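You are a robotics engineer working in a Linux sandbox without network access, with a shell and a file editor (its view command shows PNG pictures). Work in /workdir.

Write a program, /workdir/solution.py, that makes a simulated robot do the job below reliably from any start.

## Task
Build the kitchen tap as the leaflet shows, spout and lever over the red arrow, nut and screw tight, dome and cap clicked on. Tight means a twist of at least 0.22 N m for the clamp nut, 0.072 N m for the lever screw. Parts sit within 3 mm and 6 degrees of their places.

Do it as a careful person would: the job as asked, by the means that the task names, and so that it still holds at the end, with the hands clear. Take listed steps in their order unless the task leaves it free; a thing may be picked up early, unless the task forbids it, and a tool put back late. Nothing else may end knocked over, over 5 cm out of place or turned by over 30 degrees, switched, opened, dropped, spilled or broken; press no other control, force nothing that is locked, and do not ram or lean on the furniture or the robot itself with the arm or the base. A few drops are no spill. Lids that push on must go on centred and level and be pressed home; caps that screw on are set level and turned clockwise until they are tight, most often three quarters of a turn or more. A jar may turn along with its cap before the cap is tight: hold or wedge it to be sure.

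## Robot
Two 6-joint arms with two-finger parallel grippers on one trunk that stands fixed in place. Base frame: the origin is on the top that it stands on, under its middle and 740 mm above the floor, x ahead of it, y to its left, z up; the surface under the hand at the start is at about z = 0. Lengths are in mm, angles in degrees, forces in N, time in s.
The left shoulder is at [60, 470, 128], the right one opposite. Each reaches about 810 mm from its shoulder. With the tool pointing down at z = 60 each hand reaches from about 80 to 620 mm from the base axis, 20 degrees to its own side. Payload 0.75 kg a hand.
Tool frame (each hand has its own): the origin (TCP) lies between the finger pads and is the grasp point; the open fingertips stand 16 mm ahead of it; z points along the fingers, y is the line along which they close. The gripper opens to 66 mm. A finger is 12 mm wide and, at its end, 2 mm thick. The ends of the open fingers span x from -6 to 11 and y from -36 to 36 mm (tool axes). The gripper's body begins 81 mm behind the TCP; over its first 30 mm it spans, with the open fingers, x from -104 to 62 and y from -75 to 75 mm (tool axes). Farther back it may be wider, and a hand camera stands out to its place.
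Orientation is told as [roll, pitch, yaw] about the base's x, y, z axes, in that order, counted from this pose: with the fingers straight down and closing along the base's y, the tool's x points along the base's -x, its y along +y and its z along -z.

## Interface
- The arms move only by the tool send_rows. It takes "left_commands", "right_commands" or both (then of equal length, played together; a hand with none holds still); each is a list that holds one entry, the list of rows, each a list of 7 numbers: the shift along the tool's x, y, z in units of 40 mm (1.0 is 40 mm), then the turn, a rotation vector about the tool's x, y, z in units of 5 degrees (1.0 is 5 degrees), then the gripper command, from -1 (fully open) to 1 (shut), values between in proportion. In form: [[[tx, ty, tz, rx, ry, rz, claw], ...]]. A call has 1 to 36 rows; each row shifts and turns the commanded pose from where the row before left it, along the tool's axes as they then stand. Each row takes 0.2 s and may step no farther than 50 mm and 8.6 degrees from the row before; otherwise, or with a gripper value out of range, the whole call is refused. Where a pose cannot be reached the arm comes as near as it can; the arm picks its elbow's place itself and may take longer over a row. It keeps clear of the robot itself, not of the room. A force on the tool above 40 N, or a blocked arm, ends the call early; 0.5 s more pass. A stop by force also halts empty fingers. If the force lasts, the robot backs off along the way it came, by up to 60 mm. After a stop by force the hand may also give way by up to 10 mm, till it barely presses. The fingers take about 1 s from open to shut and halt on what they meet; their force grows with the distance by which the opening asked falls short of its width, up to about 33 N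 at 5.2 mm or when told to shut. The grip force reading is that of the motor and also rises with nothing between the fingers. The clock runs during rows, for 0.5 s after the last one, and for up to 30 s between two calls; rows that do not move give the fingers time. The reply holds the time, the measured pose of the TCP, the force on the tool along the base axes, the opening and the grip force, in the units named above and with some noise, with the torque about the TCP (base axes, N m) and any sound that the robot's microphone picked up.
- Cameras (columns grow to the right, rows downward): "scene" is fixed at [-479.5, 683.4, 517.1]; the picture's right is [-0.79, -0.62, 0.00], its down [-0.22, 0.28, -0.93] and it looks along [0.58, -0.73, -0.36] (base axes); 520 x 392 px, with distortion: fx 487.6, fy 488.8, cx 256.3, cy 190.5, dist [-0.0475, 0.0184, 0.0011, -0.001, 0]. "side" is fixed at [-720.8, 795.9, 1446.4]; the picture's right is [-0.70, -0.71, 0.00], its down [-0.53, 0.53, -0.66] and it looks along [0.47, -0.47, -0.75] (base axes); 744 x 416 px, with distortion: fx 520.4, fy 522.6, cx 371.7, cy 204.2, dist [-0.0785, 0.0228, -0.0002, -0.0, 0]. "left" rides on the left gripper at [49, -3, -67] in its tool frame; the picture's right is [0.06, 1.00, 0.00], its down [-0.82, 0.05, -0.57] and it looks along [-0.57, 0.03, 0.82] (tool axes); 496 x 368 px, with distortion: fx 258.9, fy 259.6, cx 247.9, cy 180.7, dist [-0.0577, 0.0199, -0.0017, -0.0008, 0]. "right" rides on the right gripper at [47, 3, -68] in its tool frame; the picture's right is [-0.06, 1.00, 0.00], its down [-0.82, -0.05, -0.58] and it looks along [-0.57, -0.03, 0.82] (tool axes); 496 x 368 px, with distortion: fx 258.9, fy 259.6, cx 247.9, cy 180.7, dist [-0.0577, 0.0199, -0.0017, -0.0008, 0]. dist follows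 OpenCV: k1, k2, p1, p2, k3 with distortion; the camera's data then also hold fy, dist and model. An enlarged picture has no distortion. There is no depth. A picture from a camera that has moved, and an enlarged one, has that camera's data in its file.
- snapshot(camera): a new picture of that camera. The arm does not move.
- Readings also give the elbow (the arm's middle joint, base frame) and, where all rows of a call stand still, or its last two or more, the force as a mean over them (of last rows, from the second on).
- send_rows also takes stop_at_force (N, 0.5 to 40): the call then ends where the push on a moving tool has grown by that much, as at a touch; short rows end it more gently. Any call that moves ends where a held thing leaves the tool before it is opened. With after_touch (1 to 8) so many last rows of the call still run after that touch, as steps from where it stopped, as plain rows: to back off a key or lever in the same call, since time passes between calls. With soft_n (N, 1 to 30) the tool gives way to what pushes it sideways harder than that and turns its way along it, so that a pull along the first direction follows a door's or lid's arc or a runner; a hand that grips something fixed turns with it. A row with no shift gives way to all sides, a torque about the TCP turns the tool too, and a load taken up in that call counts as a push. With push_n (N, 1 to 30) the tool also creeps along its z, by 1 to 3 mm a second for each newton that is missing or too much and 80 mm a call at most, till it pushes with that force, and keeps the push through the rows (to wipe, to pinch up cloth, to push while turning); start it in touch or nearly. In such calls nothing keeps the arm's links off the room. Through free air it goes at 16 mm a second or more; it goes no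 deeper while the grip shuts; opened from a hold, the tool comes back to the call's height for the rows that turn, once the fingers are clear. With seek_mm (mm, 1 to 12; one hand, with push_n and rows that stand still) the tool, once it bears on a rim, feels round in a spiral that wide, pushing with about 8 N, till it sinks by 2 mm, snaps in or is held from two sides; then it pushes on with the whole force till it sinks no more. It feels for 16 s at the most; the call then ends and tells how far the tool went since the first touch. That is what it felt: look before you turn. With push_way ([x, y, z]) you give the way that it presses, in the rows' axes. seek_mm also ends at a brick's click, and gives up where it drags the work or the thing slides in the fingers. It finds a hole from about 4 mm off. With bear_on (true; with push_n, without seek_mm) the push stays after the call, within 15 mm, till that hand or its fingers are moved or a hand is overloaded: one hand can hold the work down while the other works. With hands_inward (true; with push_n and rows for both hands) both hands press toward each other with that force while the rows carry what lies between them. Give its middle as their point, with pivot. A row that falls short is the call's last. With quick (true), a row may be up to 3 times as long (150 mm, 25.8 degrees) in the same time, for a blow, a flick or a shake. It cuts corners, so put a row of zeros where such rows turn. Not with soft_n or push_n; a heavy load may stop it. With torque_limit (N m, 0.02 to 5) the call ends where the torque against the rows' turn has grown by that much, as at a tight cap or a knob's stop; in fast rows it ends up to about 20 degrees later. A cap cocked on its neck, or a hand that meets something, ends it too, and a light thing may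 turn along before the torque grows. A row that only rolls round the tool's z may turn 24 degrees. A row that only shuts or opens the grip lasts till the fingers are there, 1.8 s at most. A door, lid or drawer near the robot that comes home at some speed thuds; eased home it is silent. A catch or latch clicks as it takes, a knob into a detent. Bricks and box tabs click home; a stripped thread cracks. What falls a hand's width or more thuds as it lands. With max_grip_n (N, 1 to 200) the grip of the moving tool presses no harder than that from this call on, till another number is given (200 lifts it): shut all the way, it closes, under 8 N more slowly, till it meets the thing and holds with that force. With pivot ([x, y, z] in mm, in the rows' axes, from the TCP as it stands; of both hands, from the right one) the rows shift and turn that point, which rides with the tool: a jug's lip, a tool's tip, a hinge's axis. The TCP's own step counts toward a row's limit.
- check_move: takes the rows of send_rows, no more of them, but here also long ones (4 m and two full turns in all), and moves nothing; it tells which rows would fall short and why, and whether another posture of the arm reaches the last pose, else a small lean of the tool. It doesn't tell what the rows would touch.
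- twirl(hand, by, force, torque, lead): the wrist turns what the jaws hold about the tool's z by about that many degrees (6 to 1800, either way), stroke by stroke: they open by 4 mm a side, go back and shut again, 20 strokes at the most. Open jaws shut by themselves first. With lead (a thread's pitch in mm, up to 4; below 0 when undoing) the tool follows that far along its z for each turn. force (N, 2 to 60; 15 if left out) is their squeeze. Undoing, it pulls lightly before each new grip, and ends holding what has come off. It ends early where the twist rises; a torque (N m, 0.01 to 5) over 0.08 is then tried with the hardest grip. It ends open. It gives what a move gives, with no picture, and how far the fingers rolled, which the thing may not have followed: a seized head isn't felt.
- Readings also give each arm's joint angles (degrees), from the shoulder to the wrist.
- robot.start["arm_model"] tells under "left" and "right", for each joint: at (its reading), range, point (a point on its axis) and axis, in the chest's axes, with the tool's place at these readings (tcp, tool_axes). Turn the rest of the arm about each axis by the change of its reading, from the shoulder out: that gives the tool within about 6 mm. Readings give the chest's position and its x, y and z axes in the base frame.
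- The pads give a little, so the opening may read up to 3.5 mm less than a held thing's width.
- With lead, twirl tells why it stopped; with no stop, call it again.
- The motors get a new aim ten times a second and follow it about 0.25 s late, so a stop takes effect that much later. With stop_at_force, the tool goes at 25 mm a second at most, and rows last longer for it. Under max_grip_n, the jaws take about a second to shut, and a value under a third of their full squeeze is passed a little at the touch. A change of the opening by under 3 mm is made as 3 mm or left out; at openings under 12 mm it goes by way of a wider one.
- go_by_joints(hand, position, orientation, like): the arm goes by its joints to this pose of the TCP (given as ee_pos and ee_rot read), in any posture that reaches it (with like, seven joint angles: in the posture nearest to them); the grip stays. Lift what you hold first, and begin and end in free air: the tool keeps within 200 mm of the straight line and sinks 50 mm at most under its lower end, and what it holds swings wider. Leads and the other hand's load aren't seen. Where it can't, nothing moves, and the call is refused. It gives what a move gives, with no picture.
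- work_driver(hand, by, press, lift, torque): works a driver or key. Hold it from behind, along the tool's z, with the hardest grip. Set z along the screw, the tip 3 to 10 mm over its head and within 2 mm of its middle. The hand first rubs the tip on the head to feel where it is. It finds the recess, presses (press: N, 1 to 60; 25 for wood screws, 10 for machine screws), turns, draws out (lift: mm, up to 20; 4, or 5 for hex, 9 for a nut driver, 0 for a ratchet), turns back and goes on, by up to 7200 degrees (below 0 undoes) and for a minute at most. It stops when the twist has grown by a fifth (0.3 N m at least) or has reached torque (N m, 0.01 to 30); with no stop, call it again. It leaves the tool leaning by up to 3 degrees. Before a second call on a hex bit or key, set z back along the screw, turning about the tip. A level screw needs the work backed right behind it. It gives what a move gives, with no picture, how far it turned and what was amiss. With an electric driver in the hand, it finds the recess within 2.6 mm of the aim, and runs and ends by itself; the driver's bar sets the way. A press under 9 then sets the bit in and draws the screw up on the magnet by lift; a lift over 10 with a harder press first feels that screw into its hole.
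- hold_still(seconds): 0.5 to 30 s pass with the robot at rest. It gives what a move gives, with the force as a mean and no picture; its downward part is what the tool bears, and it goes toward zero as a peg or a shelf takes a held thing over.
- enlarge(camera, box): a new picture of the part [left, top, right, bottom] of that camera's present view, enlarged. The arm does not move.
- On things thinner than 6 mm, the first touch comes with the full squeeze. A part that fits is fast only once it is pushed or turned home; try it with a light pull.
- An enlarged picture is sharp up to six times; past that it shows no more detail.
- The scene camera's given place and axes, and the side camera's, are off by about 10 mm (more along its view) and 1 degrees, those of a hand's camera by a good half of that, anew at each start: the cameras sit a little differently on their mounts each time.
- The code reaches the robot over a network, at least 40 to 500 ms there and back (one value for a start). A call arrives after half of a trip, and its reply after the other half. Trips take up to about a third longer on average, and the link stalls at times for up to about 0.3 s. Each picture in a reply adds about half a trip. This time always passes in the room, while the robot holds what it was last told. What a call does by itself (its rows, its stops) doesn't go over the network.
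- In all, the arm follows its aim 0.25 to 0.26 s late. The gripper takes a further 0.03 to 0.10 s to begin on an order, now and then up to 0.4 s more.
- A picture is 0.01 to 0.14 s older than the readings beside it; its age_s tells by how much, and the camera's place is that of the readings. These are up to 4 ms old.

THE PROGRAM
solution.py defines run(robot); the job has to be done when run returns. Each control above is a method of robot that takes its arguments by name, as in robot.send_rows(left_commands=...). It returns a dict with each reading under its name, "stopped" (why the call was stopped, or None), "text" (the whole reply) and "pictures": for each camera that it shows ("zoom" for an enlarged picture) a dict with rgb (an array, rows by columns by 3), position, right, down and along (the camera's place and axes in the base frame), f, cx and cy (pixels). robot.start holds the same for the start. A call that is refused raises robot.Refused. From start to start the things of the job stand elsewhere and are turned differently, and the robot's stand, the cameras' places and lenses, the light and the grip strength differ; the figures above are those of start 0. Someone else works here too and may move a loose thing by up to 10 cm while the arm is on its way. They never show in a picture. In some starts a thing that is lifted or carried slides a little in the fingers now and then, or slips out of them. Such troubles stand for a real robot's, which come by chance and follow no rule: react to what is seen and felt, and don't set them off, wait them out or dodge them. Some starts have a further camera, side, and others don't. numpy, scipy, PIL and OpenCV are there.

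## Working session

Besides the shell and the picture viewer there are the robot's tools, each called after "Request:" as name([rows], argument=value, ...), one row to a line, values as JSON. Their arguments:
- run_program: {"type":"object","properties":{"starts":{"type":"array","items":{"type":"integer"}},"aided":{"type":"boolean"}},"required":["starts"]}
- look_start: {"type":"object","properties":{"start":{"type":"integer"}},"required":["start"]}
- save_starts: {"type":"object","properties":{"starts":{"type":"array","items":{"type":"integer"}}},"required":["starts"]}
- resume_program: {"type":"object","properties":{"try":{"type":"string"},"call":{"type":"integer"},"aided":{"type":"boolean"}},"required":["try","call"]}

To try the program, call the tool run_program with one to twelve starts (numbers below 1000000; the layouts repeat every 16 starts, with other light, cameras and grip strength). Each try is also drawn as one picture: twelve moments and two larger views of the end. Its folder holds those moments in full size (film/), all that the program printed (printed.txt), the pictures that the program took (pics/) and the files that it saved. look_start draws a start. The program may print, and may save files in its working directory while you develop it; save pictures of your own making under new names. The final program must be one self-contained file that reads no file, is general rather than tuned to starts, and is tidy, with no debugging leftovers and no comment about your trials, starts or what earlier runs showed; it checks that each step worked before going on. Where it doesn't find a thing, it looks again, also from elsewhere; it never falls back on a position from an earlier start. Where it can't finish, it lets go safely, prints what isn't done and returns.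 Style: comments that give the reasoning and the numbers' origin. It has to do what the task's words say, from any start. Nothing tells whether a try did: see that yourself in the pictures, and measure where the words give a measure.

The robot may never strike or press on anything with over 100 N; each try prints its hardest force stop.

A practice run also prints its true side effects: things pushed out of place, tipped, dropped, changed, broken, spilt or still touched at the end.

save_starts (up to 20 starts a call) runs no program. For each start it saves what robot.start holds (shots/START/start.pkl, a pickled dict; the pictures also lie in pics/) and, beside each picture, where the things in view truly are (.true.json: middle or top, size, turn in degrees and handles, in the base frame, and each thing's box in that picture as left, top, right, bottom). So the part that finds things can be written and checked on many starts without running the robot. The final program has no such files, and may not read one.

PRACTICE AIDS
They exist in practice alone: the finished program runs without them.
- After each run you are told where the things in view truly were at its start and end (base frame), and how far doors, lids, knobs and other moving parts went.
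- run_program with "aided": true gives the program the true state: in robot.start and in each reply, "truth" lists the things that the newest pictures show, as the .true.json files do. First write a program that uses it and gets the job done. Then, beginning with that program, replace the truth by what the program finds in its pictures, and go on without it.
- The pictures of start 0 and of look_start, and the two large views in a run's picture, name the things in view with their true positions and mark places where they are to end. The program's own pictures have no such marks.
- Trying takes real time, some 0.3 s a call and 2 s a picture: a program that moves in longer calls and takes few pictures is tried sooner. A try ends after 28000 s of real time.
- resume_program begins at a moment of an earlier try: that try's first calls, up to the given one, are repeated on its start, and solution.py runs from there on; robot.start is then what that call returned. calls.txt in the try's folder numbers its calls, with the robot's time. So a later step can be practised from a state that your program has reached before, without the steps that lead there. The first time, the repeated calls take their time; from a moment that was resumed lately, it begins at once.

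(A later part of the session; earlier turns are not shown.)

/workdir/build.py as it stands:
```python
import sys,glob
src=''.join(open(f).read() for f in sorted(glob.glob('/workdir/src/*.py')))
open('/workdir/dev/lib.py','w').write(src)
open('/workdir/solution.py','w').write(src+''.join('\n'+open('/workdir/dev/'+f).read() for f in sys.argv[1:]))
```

```bash
cd /workdir && export OMP_NUM_THREADS=1 && python3 build.py dbg.py aid.py tr.py x5.py && wc -l solution.py && cat src/90_job.py
```

```text
2457 solution.py


# ---------------------------------------------------------------- building the tap

# Tightening: the torque that the task asks, the grip for running the thread down, which slips before
# it can strip it, the thread's pitch, and the fingertips' height over the part's origin.
Thread = collections.namedtuple("Thread", "torque squeeze pitch tips")
THREADS = {NUT: Thread(0.22, 12, 1.5, 5), SCREW: Thread(0.072, 25, 0.8, 0.8)}
WRIST_FRICTION = 0.025  # what the wrist reads while it turns freely
PUSH_HOME = 31  # push fits take up to 25 N, and friction adds to the reading
# Where the fingertips press a part down: how far apart they are, and the height of its top face there.
SHOULDERS = {BASE_RING: (48, 10), SPOUT: (46, 48), SLIP_RING: (46, 5), CARTRIDGE: (17, 48), DOME: (36, 24),
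             LEVER: (16, 18), CAP: (0, 10.5)}
# Where the fingertips go to swing a part: just under the middle of the spout's tube, and of the lever's bar.
HANDLES = {SPOUT: (120, 0, 52), LEVER: (62, 0, 7)}


class Job(Handling):
    """Puts the parts on in order, and checks each before the next."""

    def __init__(self, robot):
        super().__init__(robot)
        self.done, self.twists, self.faults = [], {}, []
        self.trouble = None  # the failure that has yet to be recovered from

    def need(self, part):
        if not self.locate(part):
            raise Trouble(f"the {part.name} is nowhere to be seen")

    def clear_away(self, part):
        self.need(part)
        self.bring(part)

    def in_the_way(self, part):
        """Whether the tap, once built as far as this part, would keep both hands from it."""
        later = self.room(part, before(part))
        return part in self.places and not any(self.grips(arm, part, self.places[part], later, False) for arm in self.arms)

    def fetch(self, part):
        for _ in range(5):
            self.need(part)
            grip = self.fitting_grip(part, self.places[part], self.room(part))
            if grip is not None:
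                return self.take(self.fitter, part, grip)
            self.bring(part)
        raise Trouble(f"the {part.name} cannot be taken in the way that it has to go on")

    def put_on(self, part):
        arm, top, foot = self.fitter, self.level_with_top(part), Z * part.corners[:, 2].min()

        def lower(height, step, force):
            arm.sink(at(height), apply(arm.held, foot), step, force)
            return (arm.tool @ arm.held)[2, 3] - height

        def at(height):
            return shift(aside + Z * (height - part.seat)) @ goals[0] @ inv(arm.held)

        for miss in (0, 0, 0.8, -0.8, 0, 1.5, -1.5):  # a single camera is least sure of distance
            aside, goals = np.zeros(3), self.ways_home(part, arm.held)
            if not goals:
                raise Trouble(f"the {part.name} cannot go on as it is held")
            self.hover(arm, at(top - 10), 24)
            sure = self.check_hold(arm)
            arm.settle(at(top + 9), apply(arm.held, foot), across=1.0, tries=5)
            if not (self.check_hold(arm) or sure):
                raise Trouble(f"the {part.name} sits askew in the fingers")
            sight = unit(apply(arm.tool @ arm.held, foot) - (arm.tool @ arm.mount)[:3, 3])
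            aside = miss * unit(sight * [1, 1, 0]) + self.hole_offset(part)
            arm.heard = ""
            if top > part.entry + 10:
                lower(part.entry + 7, 4, TOUCH)
            if lower(part.entry - 5, 0.9 if part is SCREW else 1.5, TOUCH) < 3 or part is CAP:
                break
            height = (arm.tool @ arm.held)[2, 3]
            if part is SCREW and height > part.entry + 1:
                # Its tip is on the lever now, which tells where on the line of sight it is.
                farther = np.clip((top - 0.8 - height) / min(sight[2], -0.3), -2, 2)
                arm.held = inv(arm.tool) @ shift(sight * farther) @ arm.tool @ arm.held
            arm.relax()
            arm.lift(top + 10 - height)
        else:
            raise Trouble(f"the {part.name} does not find its way on")
        force = PUSH_HOME if part is CARTRIDGE else TOUCH + 2
        lower(part.seat + 5, 2 if part is SCREW else 5, force)
        lower(part.seat - 2, 2, force)
        if part in (DOME, CAP):
            arm.press(apply(arm.held, foot), PUSH_HOME)
        self.let_go(arm, 20 if part in THREADS else 45)

    def hole_offset(self, part):
        """The lever has play on its stem, so its hole is looked for, in one picture with the screw."""
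        if part is not SCREW:
            return np.zeros(3)
        view = self.fitter.look(self.home(SCREW)[:3, 3], 22)
        fit = fit_part(view, LEVER, [self.places[LEVER]], 3, [2, 2, 1, 1.5, 1.5, 1])
        offset = (apply(fit.pose, Z * (SCREW.seat - LEVER.seat)) - self.stand[:3, 3]) * [1, 1, 0]
        return offset.clip(-2, 2) * (fit.share > 0.6)

    def straddle(self, part, T):
        """Bring the open fingers down round a part on the tap, unless they are there already.

        They must stay off the part's seat: drawn down on it by the thread, they rub and feign a twist.
        """
        arm, middle = self.fitter, TIP * Z

        def near(across, upright):
            move, twist = arm.miss(T, middle)
            return math.hypot(*move[:2]) < across and abs(move[2]) < upright and np.linalg.norm(twist) < 3

        arm.opening = self.opening_for(part)
        for attempt in range(4):
            if attempt or not near(4, 8):
                if apply(arm.tool, middle)[2] < T[2, 3]:
                    arm.lift(12)
                self.hover(arm, T, max(16, LEVER.entry + 24 - T[2, 3]))
                arm.settle(shift(Z * 16) @ T, middle, across=1.0, tries=6)
                arm.sink(shift(Z * 6) @ T, middle, 3, TOUCH)
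            arm.poise(T, middle)
            if near(1.8, 2.5):
                return
        raise Trouble(f"the fingers do not get round the {part.name}")

    def tighten(self, part):
        """Turn the nut or the screw in strokes of the wrist. Returns the twist that it bore in the end."""
        arm, thread = self.fitter, THREADS[part]
        flats, proud = heading(self.places[part]), self.places[part][2, 3] - part.seat
        starts = [shift(apply(self.home(part), Z * thread.tips)) @ attitude(flats + yaw) @ shift((-OFF_AXIS, 0, -TIP[2]))
                  for yaw in range(0, 360, part.period or 5)]
        start = max((T for T in starts if arm.solve(T, 6) is not None), key=lambda T: arm.solve(T)[5], default=None)
        if start is None:
            raise Trouble(f"the {part.name} is out of reach")
        stiff, pulls, missed = False, [], 0
        for _ in range(40):  # the screw needs eight strokes of 300 degrees, and then a few pulls
            self.straddle(part, shift(Z * (max(0, proud - 1.5) - 0.7 * stiff)) @ start)  # a full stroke sinks 0.7 mm
            wound = arm.aim[5]
            arm.grip(0, max_grip_n=200 if stiff else thread.squeeze)
            too_high = apply(arm.tool, TIP * Z)[2] > part.seat + max(0, proud) + thread.tips + 1.5
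            missed = missed + 1 if too_high or abs(arm.width - part.span) > 3.5 else 0
            if missed > 4:
                raise Trouble(f"the {part.name} is not between the fingers")
            if stiff and not missed:
                twist = self.pull_tight(thread.torque)
                stiff = twist > 0.75 * thread.torque
                pulls += [twist] * bool(stiff)
            elif not missed:
                stopped = arm.roll(wound + 140, 15, torque_limit=0.8 * thread.torque)
                proud -= thread.pitch * (wound - arm.q[5]) / 360
                stiff = bool(stopped) or arm.twist > thread.torque or proud < -1.5
                pulls = pulls if wound - arm.q[5] < 120 else []  # if it ran on that far, it had only seemed tight
            lost = arm.width < part.span - 3.5
            arm.grip(self.opening_for(part), max_grip_n=200)
            if lost:  # fingers that snap off the head can turn it back a little
                pulls = pulls[:2]
                arm.lift(15)
            # The less the twist is over what is asked, the more pulls it takes to be sure of it.
            elif len(pulls) > 1 and max(pulls[1:]) > (1.65 - 0.1 * len(pulls)) * thread.torque:
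                arm.lift(45)
                return max(pulls[1:])
            arm.roll(arm.aim[5] - wound)
        raise Trouble(f"the {part.name} turns but does not get tight")

    def pull_tight(self, torque):
        """Turn on in small steps. Returns the twist reached, or 0 if the thread still runs freely.

        On the screw the fingers slip, and bite best as the head's corners pass, so this goes on for 60 degrees.
        """
        arm, felt, best = self.fitter, [], 0
        began = arm.tool[:3, 3]
        while len(felt) < 40 and best <= 1.45 * torque and np.linalg.norm(arm.tool[:3, 3] - began) < 3:
            arm.roll(1.5)
            felt.append(arm.twist - WRIST_FRICTION)
            best = max(best, np.mean(felt[-5:]) - 0.04 / math.sqrt(len(felt[-5:])))  # less twice the noise
            if len(felt) > 15 and best < 0.4 * torque:
                return 0
        return best

    def feel_screw(self):
        """The screw's pose on the tap, by a touch on its head; in pictures its mirror image misleads."""
        arm, head = self.fitter, SCREW.corners[:, 2].max()
        grip = shift(Z * head) @ DOWN @ shift(-TIP)
        arm.opening = 0
        for goal in self.ways_home(SCREW, inv(grip))[:1]:
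            self.hover(arm, goal @ grip, 24)
            arm.settle(shift(Z * 12) @ goal @ grip, across=1.0, tries=6)
            proud = arm.sink(shift(-4 * Z) @ goal @ grip, TIP, 1.0, TOUCH + 1) - 3.2  # the pads give 0.8 mm
            arm.relax()
            arm.lift(30)
            if proud > -2:
                self.places[SCREW] = shift(Z * proud) @ self.home(SCREW)
                return shift(Z * proud)
        self.lose(SCREW, "is not in the lever")

    def tamp(self, part):
        """Press a part home with the fingertips on its top."""
        arm, (arm.opening, height) = self.fitter, SHOULDERS[part]
        for yaw in part.yaws:
            grip = shift(Z * height) @ attitude(yaw) @ shift(-TIP)
            for goal in self.ways_home(part, inv(grip))[:1]:
                above = max(self.level_with_top(part) - height, self.places[part][2, 3]) - part.seat
                above += 28 if part is CARTRIDGE else 10  # clear of its stem
                self.hover(arm, goal @ grip, above + 10)
                arm.settle(shift(Z * above) @ goal @ grip, across=0.8, tries=6)
                arm.sink(shift(-2 * Z) @ goal @ grip, TIP, 2.5, 2 * TOUCH)
                arm.press(TIP, PUSH_HOME + 3)
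                arm.relax()
                return arm.lift(above + 30)
        raise Trouble(f"the {part.name} is out of reach")

    def align(self, part, angle):
        """Turn a part on the tap clockwise by a few degrees."""
        arm, T = self.fitter, self.places[part]
        grips = self.grips(arm, part, T, self.room(part, at_tap=True), True)
        if not grips:
            raise Trouble(f"the {part.name} is out of reach")
        arm.opening = self.opening_for(part)
        self.hover(arm, T @ grips[0], HOVER)
        self.close_on(arm, part, grips[0])
        goal = arm.q[5] - angle
        for _ in range(4):
            arm.roll(np.clip(arm.q[5] - goal, -4, 4))
            if abs(arm.q[5] - goal) < 0.4 or abs(arm.twist) > 0.3:
                break
        self.let_go(arm)

    def measure(self, part):
        """Look at the tap from the side, where heights show, for the part's pose on it."""
        if part is SCREW:
            return self.feel_screw()
        arm, home = self.fitter, self.home(part)
        arm.opening = FULL_OPENING
        for q in itertools.islice(self.clear_viewpoints(arm, home[:3, 3], (200,), (-25,)), 0, 9, 4):
            self.travel(arm, q)
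            fit = fit_on_tap(arm.look(apply(home, part.corners), 12), part, home)
            if fit.share > 0.4 and fit.pose[2, 3] > part.seat - 3:  # any lower, it is the part beneath
                self.places[part] = same_way(part, fit.pose, home)
                return inv(home) @ self.places[part]
        self.lose(part, "is not on the tap")

    def bearing(self, part):
        """How far the spout or the lever points off the arrow. From the side, a finger would hide the spout."""
        if part is LEVER:
            return heading(self.measure(LEVER))
        home = self.home(SPOUT)
        for slant in (0, -12, 12):
            if arm := self.face(apply(home, HANDLES[SPOUT]), (240, 290), [PLUMB + slant]):
                T = aimed(arm.look(apply(home, HANDLES[SPOUT]), 95), home, 45)
                if T is not None:
                    self.places[SPOUT] = T
                    return heading(inv(home) @ T)
        raise Trouble("the spout does not show over the arrow")

    def point(self, part):
        """Swing the spout or the lever over the arrow, by shutting the fingers gently round it there."""
        arm = self.fitter
        for attempt in range(8):
            off = self.bearing(part)
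            if abs(off) < min(3 + attempt / 2, 5):  # the task allows 6 degrees
                return
            T = self.home(part) @ turn(Z * (off - np.clip(off, -8, 8)))  # the open fingers span 10 each way
            room, grip = self.room(part), shift(HANDLES[part]) @ DOWN @ shift(-TIP)
            ways = [(room.gap(arm, q, FULL_OPENING), yaw) for yaw in (0, 180)
                    if (q := arm.solve(T @ grip @ turn(Z * yaw), 6)) is not None]
            if not ways or max(ways)[0] < 2:
                break
            arm.opening, T = FULL_OPENING, T @ grip @ turn(Z * max(ways)[1])
            self.hover(arm, T, HOVER)
            arm.settle(shift(Z * 26) @ T, across=1.0, tries=6)
            if arm.sink(T, TIP, 4, TOUCH) < 3:
                arm.grip(0, rest=10, max_grip_n=10)
            arm.relax()
            arm.grip(FULL_OPENING, max_grip_n=200)
            arm.lift(HOVER)
        raise Trouble(f"the {part.name} does not stay over the arrow")

    def install(self, part):
        """Put a part on, unless it is there, and work on it till it is seen to be home."""
        arm = self.fitter
        if not self.on_tap(part):
            self.fetch(part)
            self.put_on(part)
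        elif part in THREADS:
            self.measure(part)
        if part in THREADS:
            self.twists[part] = self.tighten(part)
        for attempt in range(5):
            off = self.measure(part)
            if off[2, 3] < 1.5 and (arm.clicked or part not in (DOME, CAP) or attempt > 1):  # the task allows 3 mm
                return
            if part in THREADS:
                break
            if part in (CARTRIDGE, LEVER) and abs(heading(off)) > 3 and attempt % 2 == 0:  # its key or square binds
                self.align(part, heading(off))
            else:
                self.tamp(part)
        raise Trouble(f"the {part.name} does not go home")

    def recover(self):
        """After trouble: empty hands go up and open; what is still held goes back on the bench."""
        for arm in self.arms:
            if arm.part and not arm.holding:
                part, arm.part = arm.part, None
                self.last_seen[part] = (arm.tool @ arm.held)[:3, 3]
                if math.dist(self.last_seen[part][:2], self.stand[:2, 3]) < 15:  # it may have fallen into place
                    self.places[part] = self.home(part)
            if arm is self.busy and arm.tool[2, 3] < 220:
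                arm.relax()
                if not arm.part:
                    arm.grip(arm.width + 10, max_grip_n=200)
                arm.lift(50)
            if arm.part:
                self.put_aside(arm)

    def persist(self, step, *arguments, tries=10):
        """Take a step till it works out, setting the hands right after each failure."""
        for self.failures in range(tries):
            try:
                if self.trouble:
                    self.recover()
                    self.trouble = None
                return step(*arguments)
            except Trouble as trouble:
                self.trouble = trouble
        raise self.trouble

    def try_to(self, step, *arguments, tries):
        """Like persist, but a failure is only noted for the report."""
        try:
            self.persist(step, *arguments, tries=tries)
        except (Trouble, self.robot.Refused) as trouble:
            self.faults.append(str(trouble))

    def build(self):
        self.persist(self.get_bearings, tries=2)
        self.persist(self.survey, tries=3)
        self.persist(self.calibrate, self.other(self.fitter), (190, 230), (0, 15, 30), 3)
        self.persist(self.calibrate, self.fitter, (170, 200), (-30, -12, 6, 24), 6)
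        for part in filter(self.in_the_way, PARTS):
            with contextlib.suppress(Trouble):  # it gets another chance when its turn comes
                self.persist(self.clear_away, part, tries=6)
        for part in PARTS:
            self.persist(self.install, part)
            self.done.append(part)
            if part is SPOUT:
                with contextlib.suppress(Trouble):  # it swivels, and is checked again at the end
                    self.persist(self.point, SPOUT, tries=2)
        for part in HANDLES:  # tightening may have dragged them round
            self.try_to(self.point, part, tries=2)

    def stand_back(self):
        for arm in self.arms:
            self.park(arm)


def run(robot):
    job = Job(robot)
    job.try_to(job.build, tries=1)
    job.try_to(job.stand_back, tries=4)
    faults = job.faults + [f"the {part.name} is not fitted" for part in PARTS if part not in job.done]
    faults += [f"the {part.name} bore only {twist:.3f} N m before the fingers slipped"
               for part, twist in job.twists.items() if twist < THREADS[part].torque]
    print("Not done: " + "; ".join(faults) if faults else "The tap is built.")
```

```bash
cd /workdir && ls dev src && cat dev/o.sh
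```

```text
dev:
aid.py
aims.py
aq.py
base0.py
cr.py
dbg.py
dims.py
ds.py
e1.py
e2.py
e3.py
e4.py
e5.py
ed.py
feas.py
jq.py
jt.py
lib.py
mkres.py
o.sh
off.py
ol.py
plot.py
pv.py
res.py
s.sh
sh.py
slips.py
smoke.py
st1.py
st2.py
st3.py
sv.py
t.sh
t1.py
t10.py
t11.py
t12.py
t13.py
t14.py
t15.py
t16.py
t17.py
t18.py
t19.py
t2.py
t20.py
t21.py
t22.py
t3.py
t4.py
t5.py
t6.py
t7.py
t8.py
t9.py
tr.py
tw.py
tw2.py
tw3.py
x1.py
x2.py
x3.py
x4.py
x5.py
x6.py
x7.py
x8.py
x9.py

src:
00_head.py
10_geometry.py
20_chain.py
30_arm.py
40_vision.py
45_shapes.py
46_parts.py
50_calib.py
60_room.py
70_cell.py
72_bench.py
75_survey.py
80_handling.py
90_job.py
#!/bin/bash
# o.sh RUNPREFIX: overview of troubles
for d in runs/$1*; do echo "## $d"; grep -E '!!|passed its|FINAL|crack|thud|Error|tamp\(|align\(|bearing -> -?([3-9]|[1-9][0-9])' $d/trace.txt | awk '{if ($2=="!!") {if ($1==t) next; t=$1} print}' | sed 's/  */ /g; s/\[ /[/g; s/ \]/]/g; s/\.0\([],)]\)/\1/g; s/FINAL.*{/FINAL {/; s/(the readings.*//; s/the commanded pose.*//' | cut -c1-${W:-130}; done
```

Request:
run_program(starts=[110,111,112,113,114,115,116,117,118,119], aided=true)

```text
start 110: the program ran to its end; ended at 1865 s after 1550 calls; force stops 29, the hardest at 40 N; side effects: none; picture: runs/034_start110/film.png
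truly, at the start (base frame, mm): base ring middle [154.0, 236.0, 5.0], turned -32.0 degrees; tap spout middle [400.0, 182.0, 28.0], turned 83.0 degrees; slip ring middle [215.0, 270.0, 15.0], turned -90.0 degrees; tap cartridge middle [166.0, -90.0, 33.0], turned 78.0 degrees; tap lever middle [317.0, -387.0, 7.0], turned 74.0 degrees; clamp nut middle [360.0, 25.0, 7.0], turned -128.0 degrees; dome cover middle [246.0, -144.0, 12.0], turned -114.0 degrees; lever cap middle [402.0, -53.0, 5.0], turned -5.0 degrees; cross screwdriver middle [409.0, -235.0, 106.0], turned 92.0 degrees; leaflet middle [604.0, 62.0, 133.0], turned -93.0 degrees
truly, at the end (base frame, mm): base ring middle [280.0, 10.0, 55.0], turned -161.0 degrees; tap spout middle [281.0, 94.0, 101.0], turned -91.0 degrees; slip ring middle [280.0, 10.0, 109.0], turned -60.0 degrees; tap cartridge middle [280.0, 10.0, 135.0], turned 93.0 degrees; tap lever middle [317.0, -387.0, 7.0], turned 74.0 degrees; clamp nut middle [360.0, 25.0, 7.0], turned -128.0 degrees; dome cover middle [246.0, -144.0, 12.0], turned -114.0 degrees; lever screw middle [469.0, -14.0, 3.0], turned 173.0 degrees; lever cap middle [402.0, -53.0, 5.0], turned -5.0 degrees; cross screwdriver middle [409.0, -235.0, 106.0], turned 92.0 degrees
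Not done: the cartridge does not go home; the cartridge is not fitted; the clamp nut is not fitted; the dome is not fitted; the lever is not fitted; the screw is not fitted; the cap is not fitted

start 111: the program ran to its end; ended at 1866 s after 1274 calls; force stops 0; side effects: none; picture: runs/034_start111/film.png
truly, at the start (base frame, mm): base ring middle [379.0, 204.0, 5.0], turned 154.0 degrees; tap spout middle [63.0, 211.0, 28.0], turned -124.0 degrees; slip ring middle [215.0, 270.0, 15.0], turned -90.0 degrees; tap cartridge middle [476.0, -57.0, 33.0], turned 79.0 degrees; tap lever middle [452.0, -377.0, 7.0], turned 178.0 degrees; clamp nut middle [377.0, -58.0, 7.0], turned -143.0 degrees; dome cover middle [184.0, -150.0, 12.0], turned -42.0 degrees; lever screw middle [345.0, -209.0, 3.0], turned -63.0 degrees; lever cap middle [219.0, -428.0, 5.0], turned -45.0 degrees; cross screwdriver middle [409.0, -234.0, 106.0], turned 92.0 degrees; leaflet middle [611.0, 25.0, 133.0], turned -90.0 degrees
truly, at the end (base frame, mm): base ring middle [280.0, 9.0, 55.0], turned -100.0 degrees; tap spout middle [281.0, 94.0, 101.0], turned -91.0 degrees; slip ring middle [280.0, 11.0, 109.0], turned -58.0 degrees; tap cartridge middle [280.0, 9.0, 124.0], turned -92.0 degrees; tap lever middle [281.0, 44.0, 153.0], turned -92.0 degrees; clamp nut middle [280.0, 10.0, 122.0], turned -103.0 degrees; dome cover middle [280.0, 10.0, 124.0], turned -60.0 degrees; lever cap middle [280.0, 11.0, 167.0], turned 2.0 degrees; cross screwdriver middle [409.0, -234.0, 106.0], turned 92.0 degrees
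The tap is built.

start 112: the program ran to its end; ended at 1473 s after 1212 calls; force stops 0; side effects: none; picture: runs/034_start112/film.png
truly, at the start (base frame, mm): base ring middle [141.0, 1.0, 5.0], turned -170.0 degrees; tap spout middle [290.0, 313.0, 43.0], turned -90.0 degrees; slip ring middle [165.0, 322.0, 15.0], turned -89.0 degrees; tap cartridge middle [228.0, -172.0, 33.0], turned -131.0 degrees; tap lever middle [315.0, -24.0, 7.0], turned -67.0 degrees; clamp nut middle [339.0, 98.0, 7.0], turned 77.0 degrees; dome cover middle [39.0, -275.0, 12.0], turned 120.0 degrees; lever screw middle [152.0, 98.0, 4.0], turned -6.0 degrees; lever cap middle [241.0, -255.0, 5.0], turned 145.0 degrees; cross screwdriver middle [359.0, -185.0, 106.0], turned 92.0 degrees; leaflet middle [508.0, 69.0, 133.0], turned -84.0 degrees
truly, at the end (base frame, mm): base ring middle [230.0, 60.0, 55.0], turned 117.0 degrees; tap spout middle [229.0, 144.0, 101.0], turned -89.0 degrees; slip ring middle [230.0, 61.0, 109.0], turned -74.0 degrees; tap cartridge middle [230.0, 58.0, 124.0], turned -90.0 degrees; tap lever middle [230.0, 94.0, 153.0], turned -90.0 degrees; clamp nut middle [230.0, 60.0, 122.0], turned 8.0 degrees; dome cover middle [230.0, 60.0, 124.0], turned 179.0 degrees; lever screw middle [230.0, 60.0, 157.0], turned -177.0 degrees; lever cap middle [230.0, 60.0, 167.0], turned 176.0 degrees; cross screwdriver middle [359.0, -185.0, 106.0], turned 92.0 degrees
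The tap is built.

start 113: the program ran to its end; ended at 1683 s after 1332 calls; force stops 0; side effects: none; picture: runs/034_start113/film.png
truly, at the start (base frame, mm): base ring middle [449.0, 60.0, 5.0], turned -21.0 degrees; tap spout middle [414.0, 252.0, 28.0], turned 42.0 degrees; slip ring middle [265.0, 320.0, 15.0], turned -90.0 degrees; tap cartridge middle [244.0, -265.0, 33.0], turned 59.0 degrees; tap lever middle [430.0, -75.0, 7.0], turned 36.0 degrees; clamp nut middle [355.0, -299.0, 7.0], turned -101.0 degrees; dome cover middle [86.0, -201.0, 12.0], turned 132.0 degrees; lever screw middle [197.0, -181.0, 3.0], turned -96.0 degrees; lever cap middle [319.0, -86.0, 5.0], turned -43.0 degrees; cross screwdriver middle [459.0, -185.0, 106.0], turned 92.0 degrees; leaflet middle [651.0, 108.0, 133.0], turned -91.0 degrees
truly, at the end (base frame, mm): base ring middle [331.0, 60.0, 55.0], turned -109.0 degrees; tap spout middle [329.0, 144.0, 101.0], turned -90.0 degrees; slip ring middle [330.0, 61.0, 109.0], turned -59.0 degrees; tap cartridge middle [330.0, 58.0, 124.0], turned -93.0 degrees; tap lever middle [332.0, 94.0, 153.0], turned -93.0 degrees; clamp nut middle [330.0, 60.0, 122.0], turned -111.0 degrees; dome cover middle [330.0, 60.0, 124.0], turned 149.0 degrees; lever cap middle [330.0, 60.0, 167.0], turned -34.0 degrees; cross screwdriver middle [459.0, -185.0, 106.0], turned 92.0 degrees
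The tap is built.

start 114: the program ran to its end; ended at 1652 s after 1271 calls; force stops 0; side effects: none; picture: runs/034_start114/film.png
truly, at the start (base frame, mm): base ring middle [159.0, 105.0, 5.0], turned 7.0 degrees; tap spout middle [444.0, 127.0, 28.0], turned -96.0 degrees; slip ring middle [265.0, 320.0, 15.0], turned -90.0 degrees; tap cartridge middle [409.0, -65.0, 33.0], turned 71.0 degrees; tap lever middle [295.0, -122.0, 7.0], turned 66.0 degrees; clamp nut middle [383.0, -225.0, 7.0], turned 62.0 degrees; dome cover middle [211.0, -181.0, 12.0], turned -175.0 degrees; lever screw middle [300.0, 176.0, 4.0], turned 25.0 degrees; lever cap middle [455.0, -282.0, 5.0], turned 128.0 degrees; cross screwdriver middle [459.0, -184.0, 106.0], turned 92.0 degrees; leaflet middle [625.0, 129.0, 133.0], turned -84.0 degrees
truly, at the end (base frame, mm): base ring middle [330.0, 60.0, 55.0], turned 24.0 degrees; tap spout middle [330.0, 143.0, 102.0], turned -90.0 degrees; slip ring middle [330.0, 60.0, 109.0], turned -44.0 degrees; tap cartridge middle [330.0, 59.0, 124.0], turned -92.0 degrees; tap lever middle [331.0, 94.0, 153.0], turned -92.0 degrees; clamp nut middle [330.0, 60.0, 122.0], turned 46.0 degrees; dome cover middle [330.0, 60.0, 124.0], turned -152.0 degrees; lever screw middle [330.0, 60.0, 157.0], turned 179.0 degrees; lever cap middle [329.0, 61.0, 167.0], turned -129.0 degrees; cross screwdriver middle [459.0, -184.0, 106.0], turned 92.0 degrees
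The tap is built.

start 115: the program ran to its end; ended at 1458 s after 1219 calls; force stops 0; side effects: none; picture: runs/034_start115/film.png
truly, at the start (base frame, mm): base ring middle [215.0, -122.0, 5.0], turned -74.0 degrees; tap spout middle [373.0, 119.0, 28.0], turned 158.0 degrees; slip ring middle [215.0, 270.0, 15.0], turned -90.0 degrees; tap cartridge middle [496.0, -186.0, 33.0], turned -130.0 degrees; tap lever middle [361.0, -100.0, 7.0], turned -176.0 degrees; clamp nut middle [261.0, -264.0, 7.0], turned -49.0 degrees; dome cover middle [159.0, -267.0, 12.0], turned 29.0 degrees; lever screw middle [459.0, -76.0, 3.0], turned -22.0 degrees; lever cap middle [173.0, -32.0, 5.0], turned -104.0 degrees; cross screwdriver middle [409.0, -235.0, 106.0], turned 92.0 degrees; leaflet middle [606.0, 102.0, 133.0], turned -91.0 degrees
truly, at the end (base frame, mm): base ring middle [280.0, 10.0, 55.0], turned 122.0 degrees; tap spout middle [281.0, 94.0, 101.0], turned -91.0 degrees; slip ring middle [280.0, 11.0, 109.0], turned 150.0 degrees; tap cartridge middle [280.0, 8.0, 124.0], turned -92.0 degrees; tap lever middle [279.0, 43.0, 153.0], turned -88.0 degrees; clamp nut middle [280.0, 10.0, 122.0], turned 47.0 degrees; dome cover middle [280.0, 10.0, 124.0], turned 76.0 degrees; lever screw middle [280.0, 10.0, 157.0], turned 157.0 degrees; lever cap middle [280.0, 10.0, 167.0], turned -24.0 degrees; cross screwdriver middle [409.0, -235.0, 106.0], turned 92.0 degrees
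The tap is built.

start 116: the program ran to its end; ended at 4198 s after 2828 calls; force stops 0; side effects: none; picture: runs/034_start116/film.png
truly, at the start (base frame, mm): base ring middle [98.0, 230.0, 5.0], turned 92.0 degrees; tap spout middle [349.0, 307.0, 28.0], turned -32.0 degrees; slip ring middle [215.0, 270.0, 15.0], turned -90.0 degrees; tap cartridge middle [193.0, 91.0, 33.0], turned -93.0 degrees; tap lever middle [295.0, -158.0, 9.0], turned 119.0 degrees; clamp nut middle [149.0, -127.0, 7.0], turned -101.0 degrees; dome cover middle [57.0, -249.0, 12.0], turned 126.0 degrees; lever screw middle [235.0, -282.0, 3.0], turned 106.0 degrees; lever cap middle [369.0, -105.0, 5.0], turned 169.0 degrees; cross screwdriver middle [409.0, -235.0, 106.0], turned 92.0 degrees; leaflet middle [611.0, 69.0, 133.0], turned -86.0 degrees
truly, at the end (base frame, mm): base ring middle [280.0, 10.0, 55.0], turned -152.0 degrees; tap spout middle [281.0, 94.0, 101.0], turned -90.0 degrees; slip ring middle [280.0, 10.0, 109.0], turned -60.0 degrees; tap cartridge middle [280.0, 8.0, 124.0], turned -92.0 degrees; tap lever middle [143.0, 51.0, 15.0], turned -63.0 degrees; clamp nut middle [280.0, 10.0, 122.0], turned -75.0 degrees; dome cover middle [280.0, 10.0, 124.0], turned -88.0 degrees; lever screw middle [235.0, -282.0, 3.0], turned 106.0 degrees; lever cap middle [369.0, -105.0, 5.0], turned 169.0 degrees; cross screwdriver middle [409.0, -235.0, 106.0], turned 92.0 degrees
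Not done: the lever is nowhere to be seen; the lever is not fitted; the screw is not fitted; the cap is not fitted

start 117: the program ran to its end; ended at 1844 s after 1680 calls; force stops 0; side effects: none; picture: runs/034_start117/film.png
truly, at the start (base frame, mm): base ring middle [145.0, 248.0, 5.0], turned -130.0 degrees; tap spout middle [409.0, 275.0, 43.0], turned -77.0 degrees; slip ring middle [265.0, 270.0, 15.0], turned -90.0 degrees; tap cartridge middle [255.0, -251.0, 33.0], turned -59.0 degrees; tap lever middle [383.0, -240.0, 7.0], turned 83.0 degrees; clamp nut middle [446.0, -4.0, 7.0], turned 159.0 degrees; dome cover middle [195.0, -57.0, 12.0], turned 98.0 degrees; lever screw middle [237.0, -166.0, 3.0], turned 173.0 degrees; lever cap middle [204.0, -339.0, 5.0], turned -2.0 degrees; cross screwdriver middle [459.0, -235.0, 106.0], turned 92.0 degrees; leaflet middle [638.0, 114.0, 133.0], turned -97.0 degrees
truly, at the end (base frame, mm): base ring middle [330.0, 9.0, 55.0], turned 122.0 degrees; tap spout middle [329.0, 94.0, 101.0], turned -89.0 degrees; slip ring middle [330.0, 10.0, 109.0], turned -59.0 degrees; tap cartridge middle [330.0, 9.0, 124.0], turned -93.0 degrees; tap lever middle [331.0, 44.0, 153.0], turned -91.0 degrees; clamp nut middle [330.0, 10.0, 122.0], turned -104.0 degrees; dome cover middle [330.0, 10.0, 124.0], turned 58.0 degrees; lever screw middle [330.0, 10.0, 157.0], turned -44.0 degrees; lever cap middle [330.0, 10.0, 167.0], turned -64.0 degrees; cross screwdriver middle [459.0, -235.0, 106.0], turned 92.0 degrees
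The tap is built.

start 118: the program ran to its end; ended at 1487 s after 1172 calls; force stops 0; side effects: none; picture: runs/034_start118/film.png
truly, at the start (base frame, mm): base ring middle [119.0, 128.0, 5.0], turned -38.0 degrees; tap spout middle [425.0, 263.0, 28.0], turned -81.0 degrees; slip ring middle [270.0, 319.0, 15.0], turned -88.0 degrees; tap cartridge middle [249.0, -169.0, 33.0], turned 174.0 degrees; tap lever middle [90.0, -310.0, 7.0], turned -64.0 degrees; clamp nut middle [416.0, -362.0, 7.0], turned 153.0 degrees; dome cover middle [568.0, -224.0, 12.0], turned -119.0 degrees; lever screw middle [276.0, 205.0, 3.0], turned 160.0 degrees; lever cap middle [330.0, 178.0, 5.0], turned -17.0 degrees; cross screwdriver middle [459.0, -185.0, 106.0], turned 92.0 degrees; leaflet middle [616.0, 127.0, 133.0], turned -96.0 degrees
truly, at the end (base frame, mm): base ring middle [330.0, 59.0, 55.0], turned -35.0 degrees; tap spout middle [329.0, 144.0, 101.0], turned -90.0 degrees; slip ring middle [330.0, 60.0, 109.0], turned 105.0 degrees; tap cartridge middle [330.0, 59.0, 124.0], turned -90.0 degrees; tap lever middle [330.0, 94.0, 153.0], turned -90.0 degrees; clamp nut middle [330.0, 60.0, 122.0], turned -177.0 degrees; dome cover middle [330.0, 60.0, 124.0], turned -70.0 degrees; lever screw middle [330.0, 60.0, 157.0], turned -140.0 degrees; lever cap middle [330.0, 60.0, 167.0], turned -166.0 degrees; cross screwdriver middle [459.0, -185.0, 106.0], turned 92.0 degrees
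The tap is built.

start 119: the program ran to its end; ended at 1428 s after 1242 calls; force stops 0; side effects: none; picture: runs/034_start119/film.png
truly, at the start (base frame, mm): base ring middle [422.0, 100.0, 5.0], turned 107.0 degrees; tap spout middle [340.0, 263.0, 43.0], turned -90.0 degrees; slip ring middle [215.0, 270.0, 15.0], turned -90.0 degrees; tap cartridge middle [117.0, -25.0, 33.0], turned -177.0 degrees; tap lever middle [497.0, -147.0, 7.0], turned 73.0 degrees; clamp nut middle [276.0, -249.0, 7.0], turned 71.0 degrees; dome cover middle [145.0, -238.0, 12.0], turned -166.0 degrees; lever cap middle [399.0, -21.0, 5.0], turned 118.0 degrees; cross screwdriver middle [409.0, -235.0, 106.0], turned 92.0 degrees; leaflet middle [588.0, 155.0, 133.0], turned -86.0 degrees
truly, at the end (base frame, mm): base ring middle [280.0, 10.0, 55.0], turned 82.0 degrees; tap spout middle [278.0, 94.0, 101.0], turned -88.0 degrees; slip ring middle [280.0, 11.0, 109.0], turned 134.0 degrees; tap cartridge middle [280.0, 8.0, 124.0], turned -92.0 degrees; tap lever middle [279.0, 43.0, 153.0], turned -88.0 degrees; clamp nut middle [280.0, 10.0, 122.0], turned 75.0 degrees; dome cover middle [280.0, 10.0, 124.0], turned 127.0 degrees; lever cap middle [280.0, 10.0, 167.0], turned -47.0 degrees; cross screwdriver middle [409.0, -235.0, 106.0], turned 92.0 degrees
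The tap is built.
```

```bash
cd /workdir; W=170 dev/o.sh 034
```

```text
## runs/034_start110
 463.4 !! take the cartridge is not in the fingers
 537.0 !! relook the cartridge has turned
 593.0 tamp(cartridge) #440
 616.7 >> send_rows stopped in row 2 (left hand): the force on the tool passed its limit at 40 N 
 623.7 tamp(cartridge) #467
 647.4 >> send_rows stopped in row 2 (left hand): the force on the tool passed its limit at 40 N 
 654.4 tamp(cartridge) #494
 678.5 >> send_rows stopped in row 2 (left hand): the force on the tool passed its limit at 40 N 
 685.4 tamp(cartridge) #521
 708.9 >> send_rows stopped in row 2 (left hand): the force on the tool passed its limit at 40 N 
 716.0 tamp(cartridge) #548
 749.2 tamp(cartridge) #577
 773.8 >> send_rows stopped in row 1 (left hand): the force on the tool passed its limit at 40 N 
 780.9 tamp(cartridge) #605
 805.2 >> send_rows stopped in row 2 (left hand): the force on the tool passed its limit at 40 N 
 812.2 tamp(cartridge) #633
 849.6 tamp(cartridge) #665
 873.0 >> send_rows stopped in row 2 (left hand): the force on the tool passed its limit at 40 N 
 880.0 tamp(cartridge) #692
 905.0 >> send_rows stopped in row 1 (left hand): the force on the tool passed its limit at 40 N 
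 912.0 tamp(cartridge) #721
 936.9 >> send_rows stopped in row 1 (left hand): the force on the tool passed its limit at 40 N 
 943.9 tamp(cartridge) #749
 970.0 >> send_rows stopped in row 1 (left hand): the force on the tool passed its limit at 40 N 
 976.9 tamp(cartridge) #779
1003.1 >> send_rows stopped in row 1 (left hand): the force on the tool passed its limit at 40 N 
1010.1 tamp(cartridge) #809
1033.9 >> send_rows stopped in row 2 (left hand): the force on the tool passed its limit at 40 N 
1040.9 tamp(cartridge) #836
1064.0 >> send_rows stopped in row 1 (left hand): the force on the tool passed its limit at 40 N 
1071.0 tamp(cartridge) #862
1102.9 tamp(cartridge) #889
1126.3 >> send_rows stopped in row 2 (left hand): the force on the tool passed its limit at 40 N 
1133.3 tamp(cartridge) #915
1157.7 >> send_rows stopped in row 2 (left hand): the force on the tool passed its limit at 40 N 
1164.7 tamp(cartridge) #943
1188.3 >> send_rows stopped in row 2 (left hand): the force on the tool passed its limit at 40 N 
1195.3 tamp(cartridge) #970
1220.6 >> send_rows stopped in row 1 (left hand): the force on the tool passed its limit at 40 N 
1227.6 tamp(cartridge) #999
1253.0 >> send_rows stopped in row 1 (left hand): the force on the tool passed its limit at 40 N 
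1260.1 tamp(cartridge) #1028
1283.5 >> send_rows stopped in row 2 (left hand): the force on the tool passed its limit at 40 N 
1290.6 tamp(cartridge) #1055
1322.7 tamp(cartridge) #1083
1354.9 tamp(cartridge) #1110
1387.6 tamp(cartridge) #1138
1410.7 >> send_rows stopped in row 2 (left hand): the force on the tool passed its limit at 40 N 
1417.7 tamp(cartridge) #1164
1449.6 tamp(cartridge) #1191
1474.2 >> send_rows stopped in row 1 (left hand): the force on the tool passed its limit at 40 N 
1481.3 tamp(cartridge) #1219
1506.4 >> send_rows stopped in row 1 (left hand): the force on the tool passed its limit at 40 N 
1513.4 tamp(cartridge) #1247
1546.9 tamp(cartridge) #1276
1577.8 tamp(cartridge) #1302
1601.8 >> send_rows stopped in row 2 (left hand): the force on the tool passed its limit at 40 N 
1608.8 tamp(cartridge) #1329
1633.8 >> send_rows stopped in row 1 (left hand): the force on the tool passed its limit at 40 N 
1640.8 tamp(cartridge) #1358
1665.2 >> send_rows stopped in row 1 (left hand): the force on the tool passed its limit at 40 N 
1672.2 tamp(cartridge) #1385
1697.6 >> send_rows stopped in row 2 (left hand): the force on the tool passed its limit at 40 N 
1704.6 tamp(cartridge) #1414
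1728.6 >> send_rows stopped in row 1 (left hand): the force on the tool passed its limit at 40 N 
1735.5 tamp(cartridge) #1441
1768.3 tamp(cartridge) #1469
1792.7 >> send_rows stopped in row 2 (left hand): the force on the tool passed its limit at 40 N 
1799.7 tamp(cartridge) #1497
1823.5 >> send_rows stopped in row 2 (left hand): the force on the tool passed its limit at 40 N 
1830.4 tamp(cartridge) #1524
1865.4 FINAL {} ['the cartridge does not go home']
## runs/034_start111
1865.7 FINAL {'clamp nut': 0.389, 'screw': 0.101} []
## runs/034_start112
 352.6 !! relook the spout is not where it was
 367.6 !! relook the spout has turned
 833.3 !! take the lever is not in the fingers
1472.8 FINAL {'clamp nut': 0.448, 'screw': 0.089} []
## runs/034_start113
1459.5 !! take the cap is not in the fingers
1555.0 !! relook the cap has turned
1564.3 !! relook the cap has turned
1580.1 !! relook the cap has turned
1682.9 FINAL {'clamp nut': 0.37, 'screw': 0.088} []
## runs/034_start114
 359.8 !! relook the spout has turned
 657.8 >> send_rows heard: thud | stopped in row 10 (left hand): the held thing left the tool; 
 657.8 !! put_on the left arm was stopped on its way: stopped in row 10 (left hand): the held thing left the tool; 
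 952.8 !! take the lever is not in the fingers
1022.8 !! put_on the left arm was stopped on its way: stopped in row 4 (left hand): the held thing left the tool; 
1576.6 !! take the cap is not in the fingers
1651.9 FINAL {'clamp nut': 0.409, 'screw': 0.102} []
## runs/034_start115
1430.3 bearing -> 3.48
1458.5 FINAL {'clamp nut': 0.345, 'screw': 0.085} []
## runs/034_start116
 386.3 !! relook the spout has turned
1005.7 !! set_down the right arm was stopped on its way: stopped in row 13 (right hand): the held thing left the tool; 
4197.6 FINAL {'clamp nut': 0.44} ['the lever is nowhere to be seen']
## runs/034_start117
 290.5 !! relook the spout has turned
1759.0 tamp(cap) #1619
1789.2 bearing -> -11.34
1815.2 bearing -> -3.82
1844.0 FINAL {'clamp nut': 0.425, 'screw': 0.089} []
## runs/034_start118
 981.0 !! take the left hand met something on its way down
 995.2 !! take the left hand met something on its way down
1008.8 !! take the left hand met something on its way down
1455.1 bearing -> -3.00
1486.9 FINAL {'clamp nut': 0.386, 'screw': 0.113} []
## runs/034_start119
 256.0 !! take the base ring is not in the fingers
 318.6 !! relook the spout has turned
1398.6 bearing -> 3.31
1427.5 FINAL {'clamp nut': 0.335, 'screw': 0.086} []
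```

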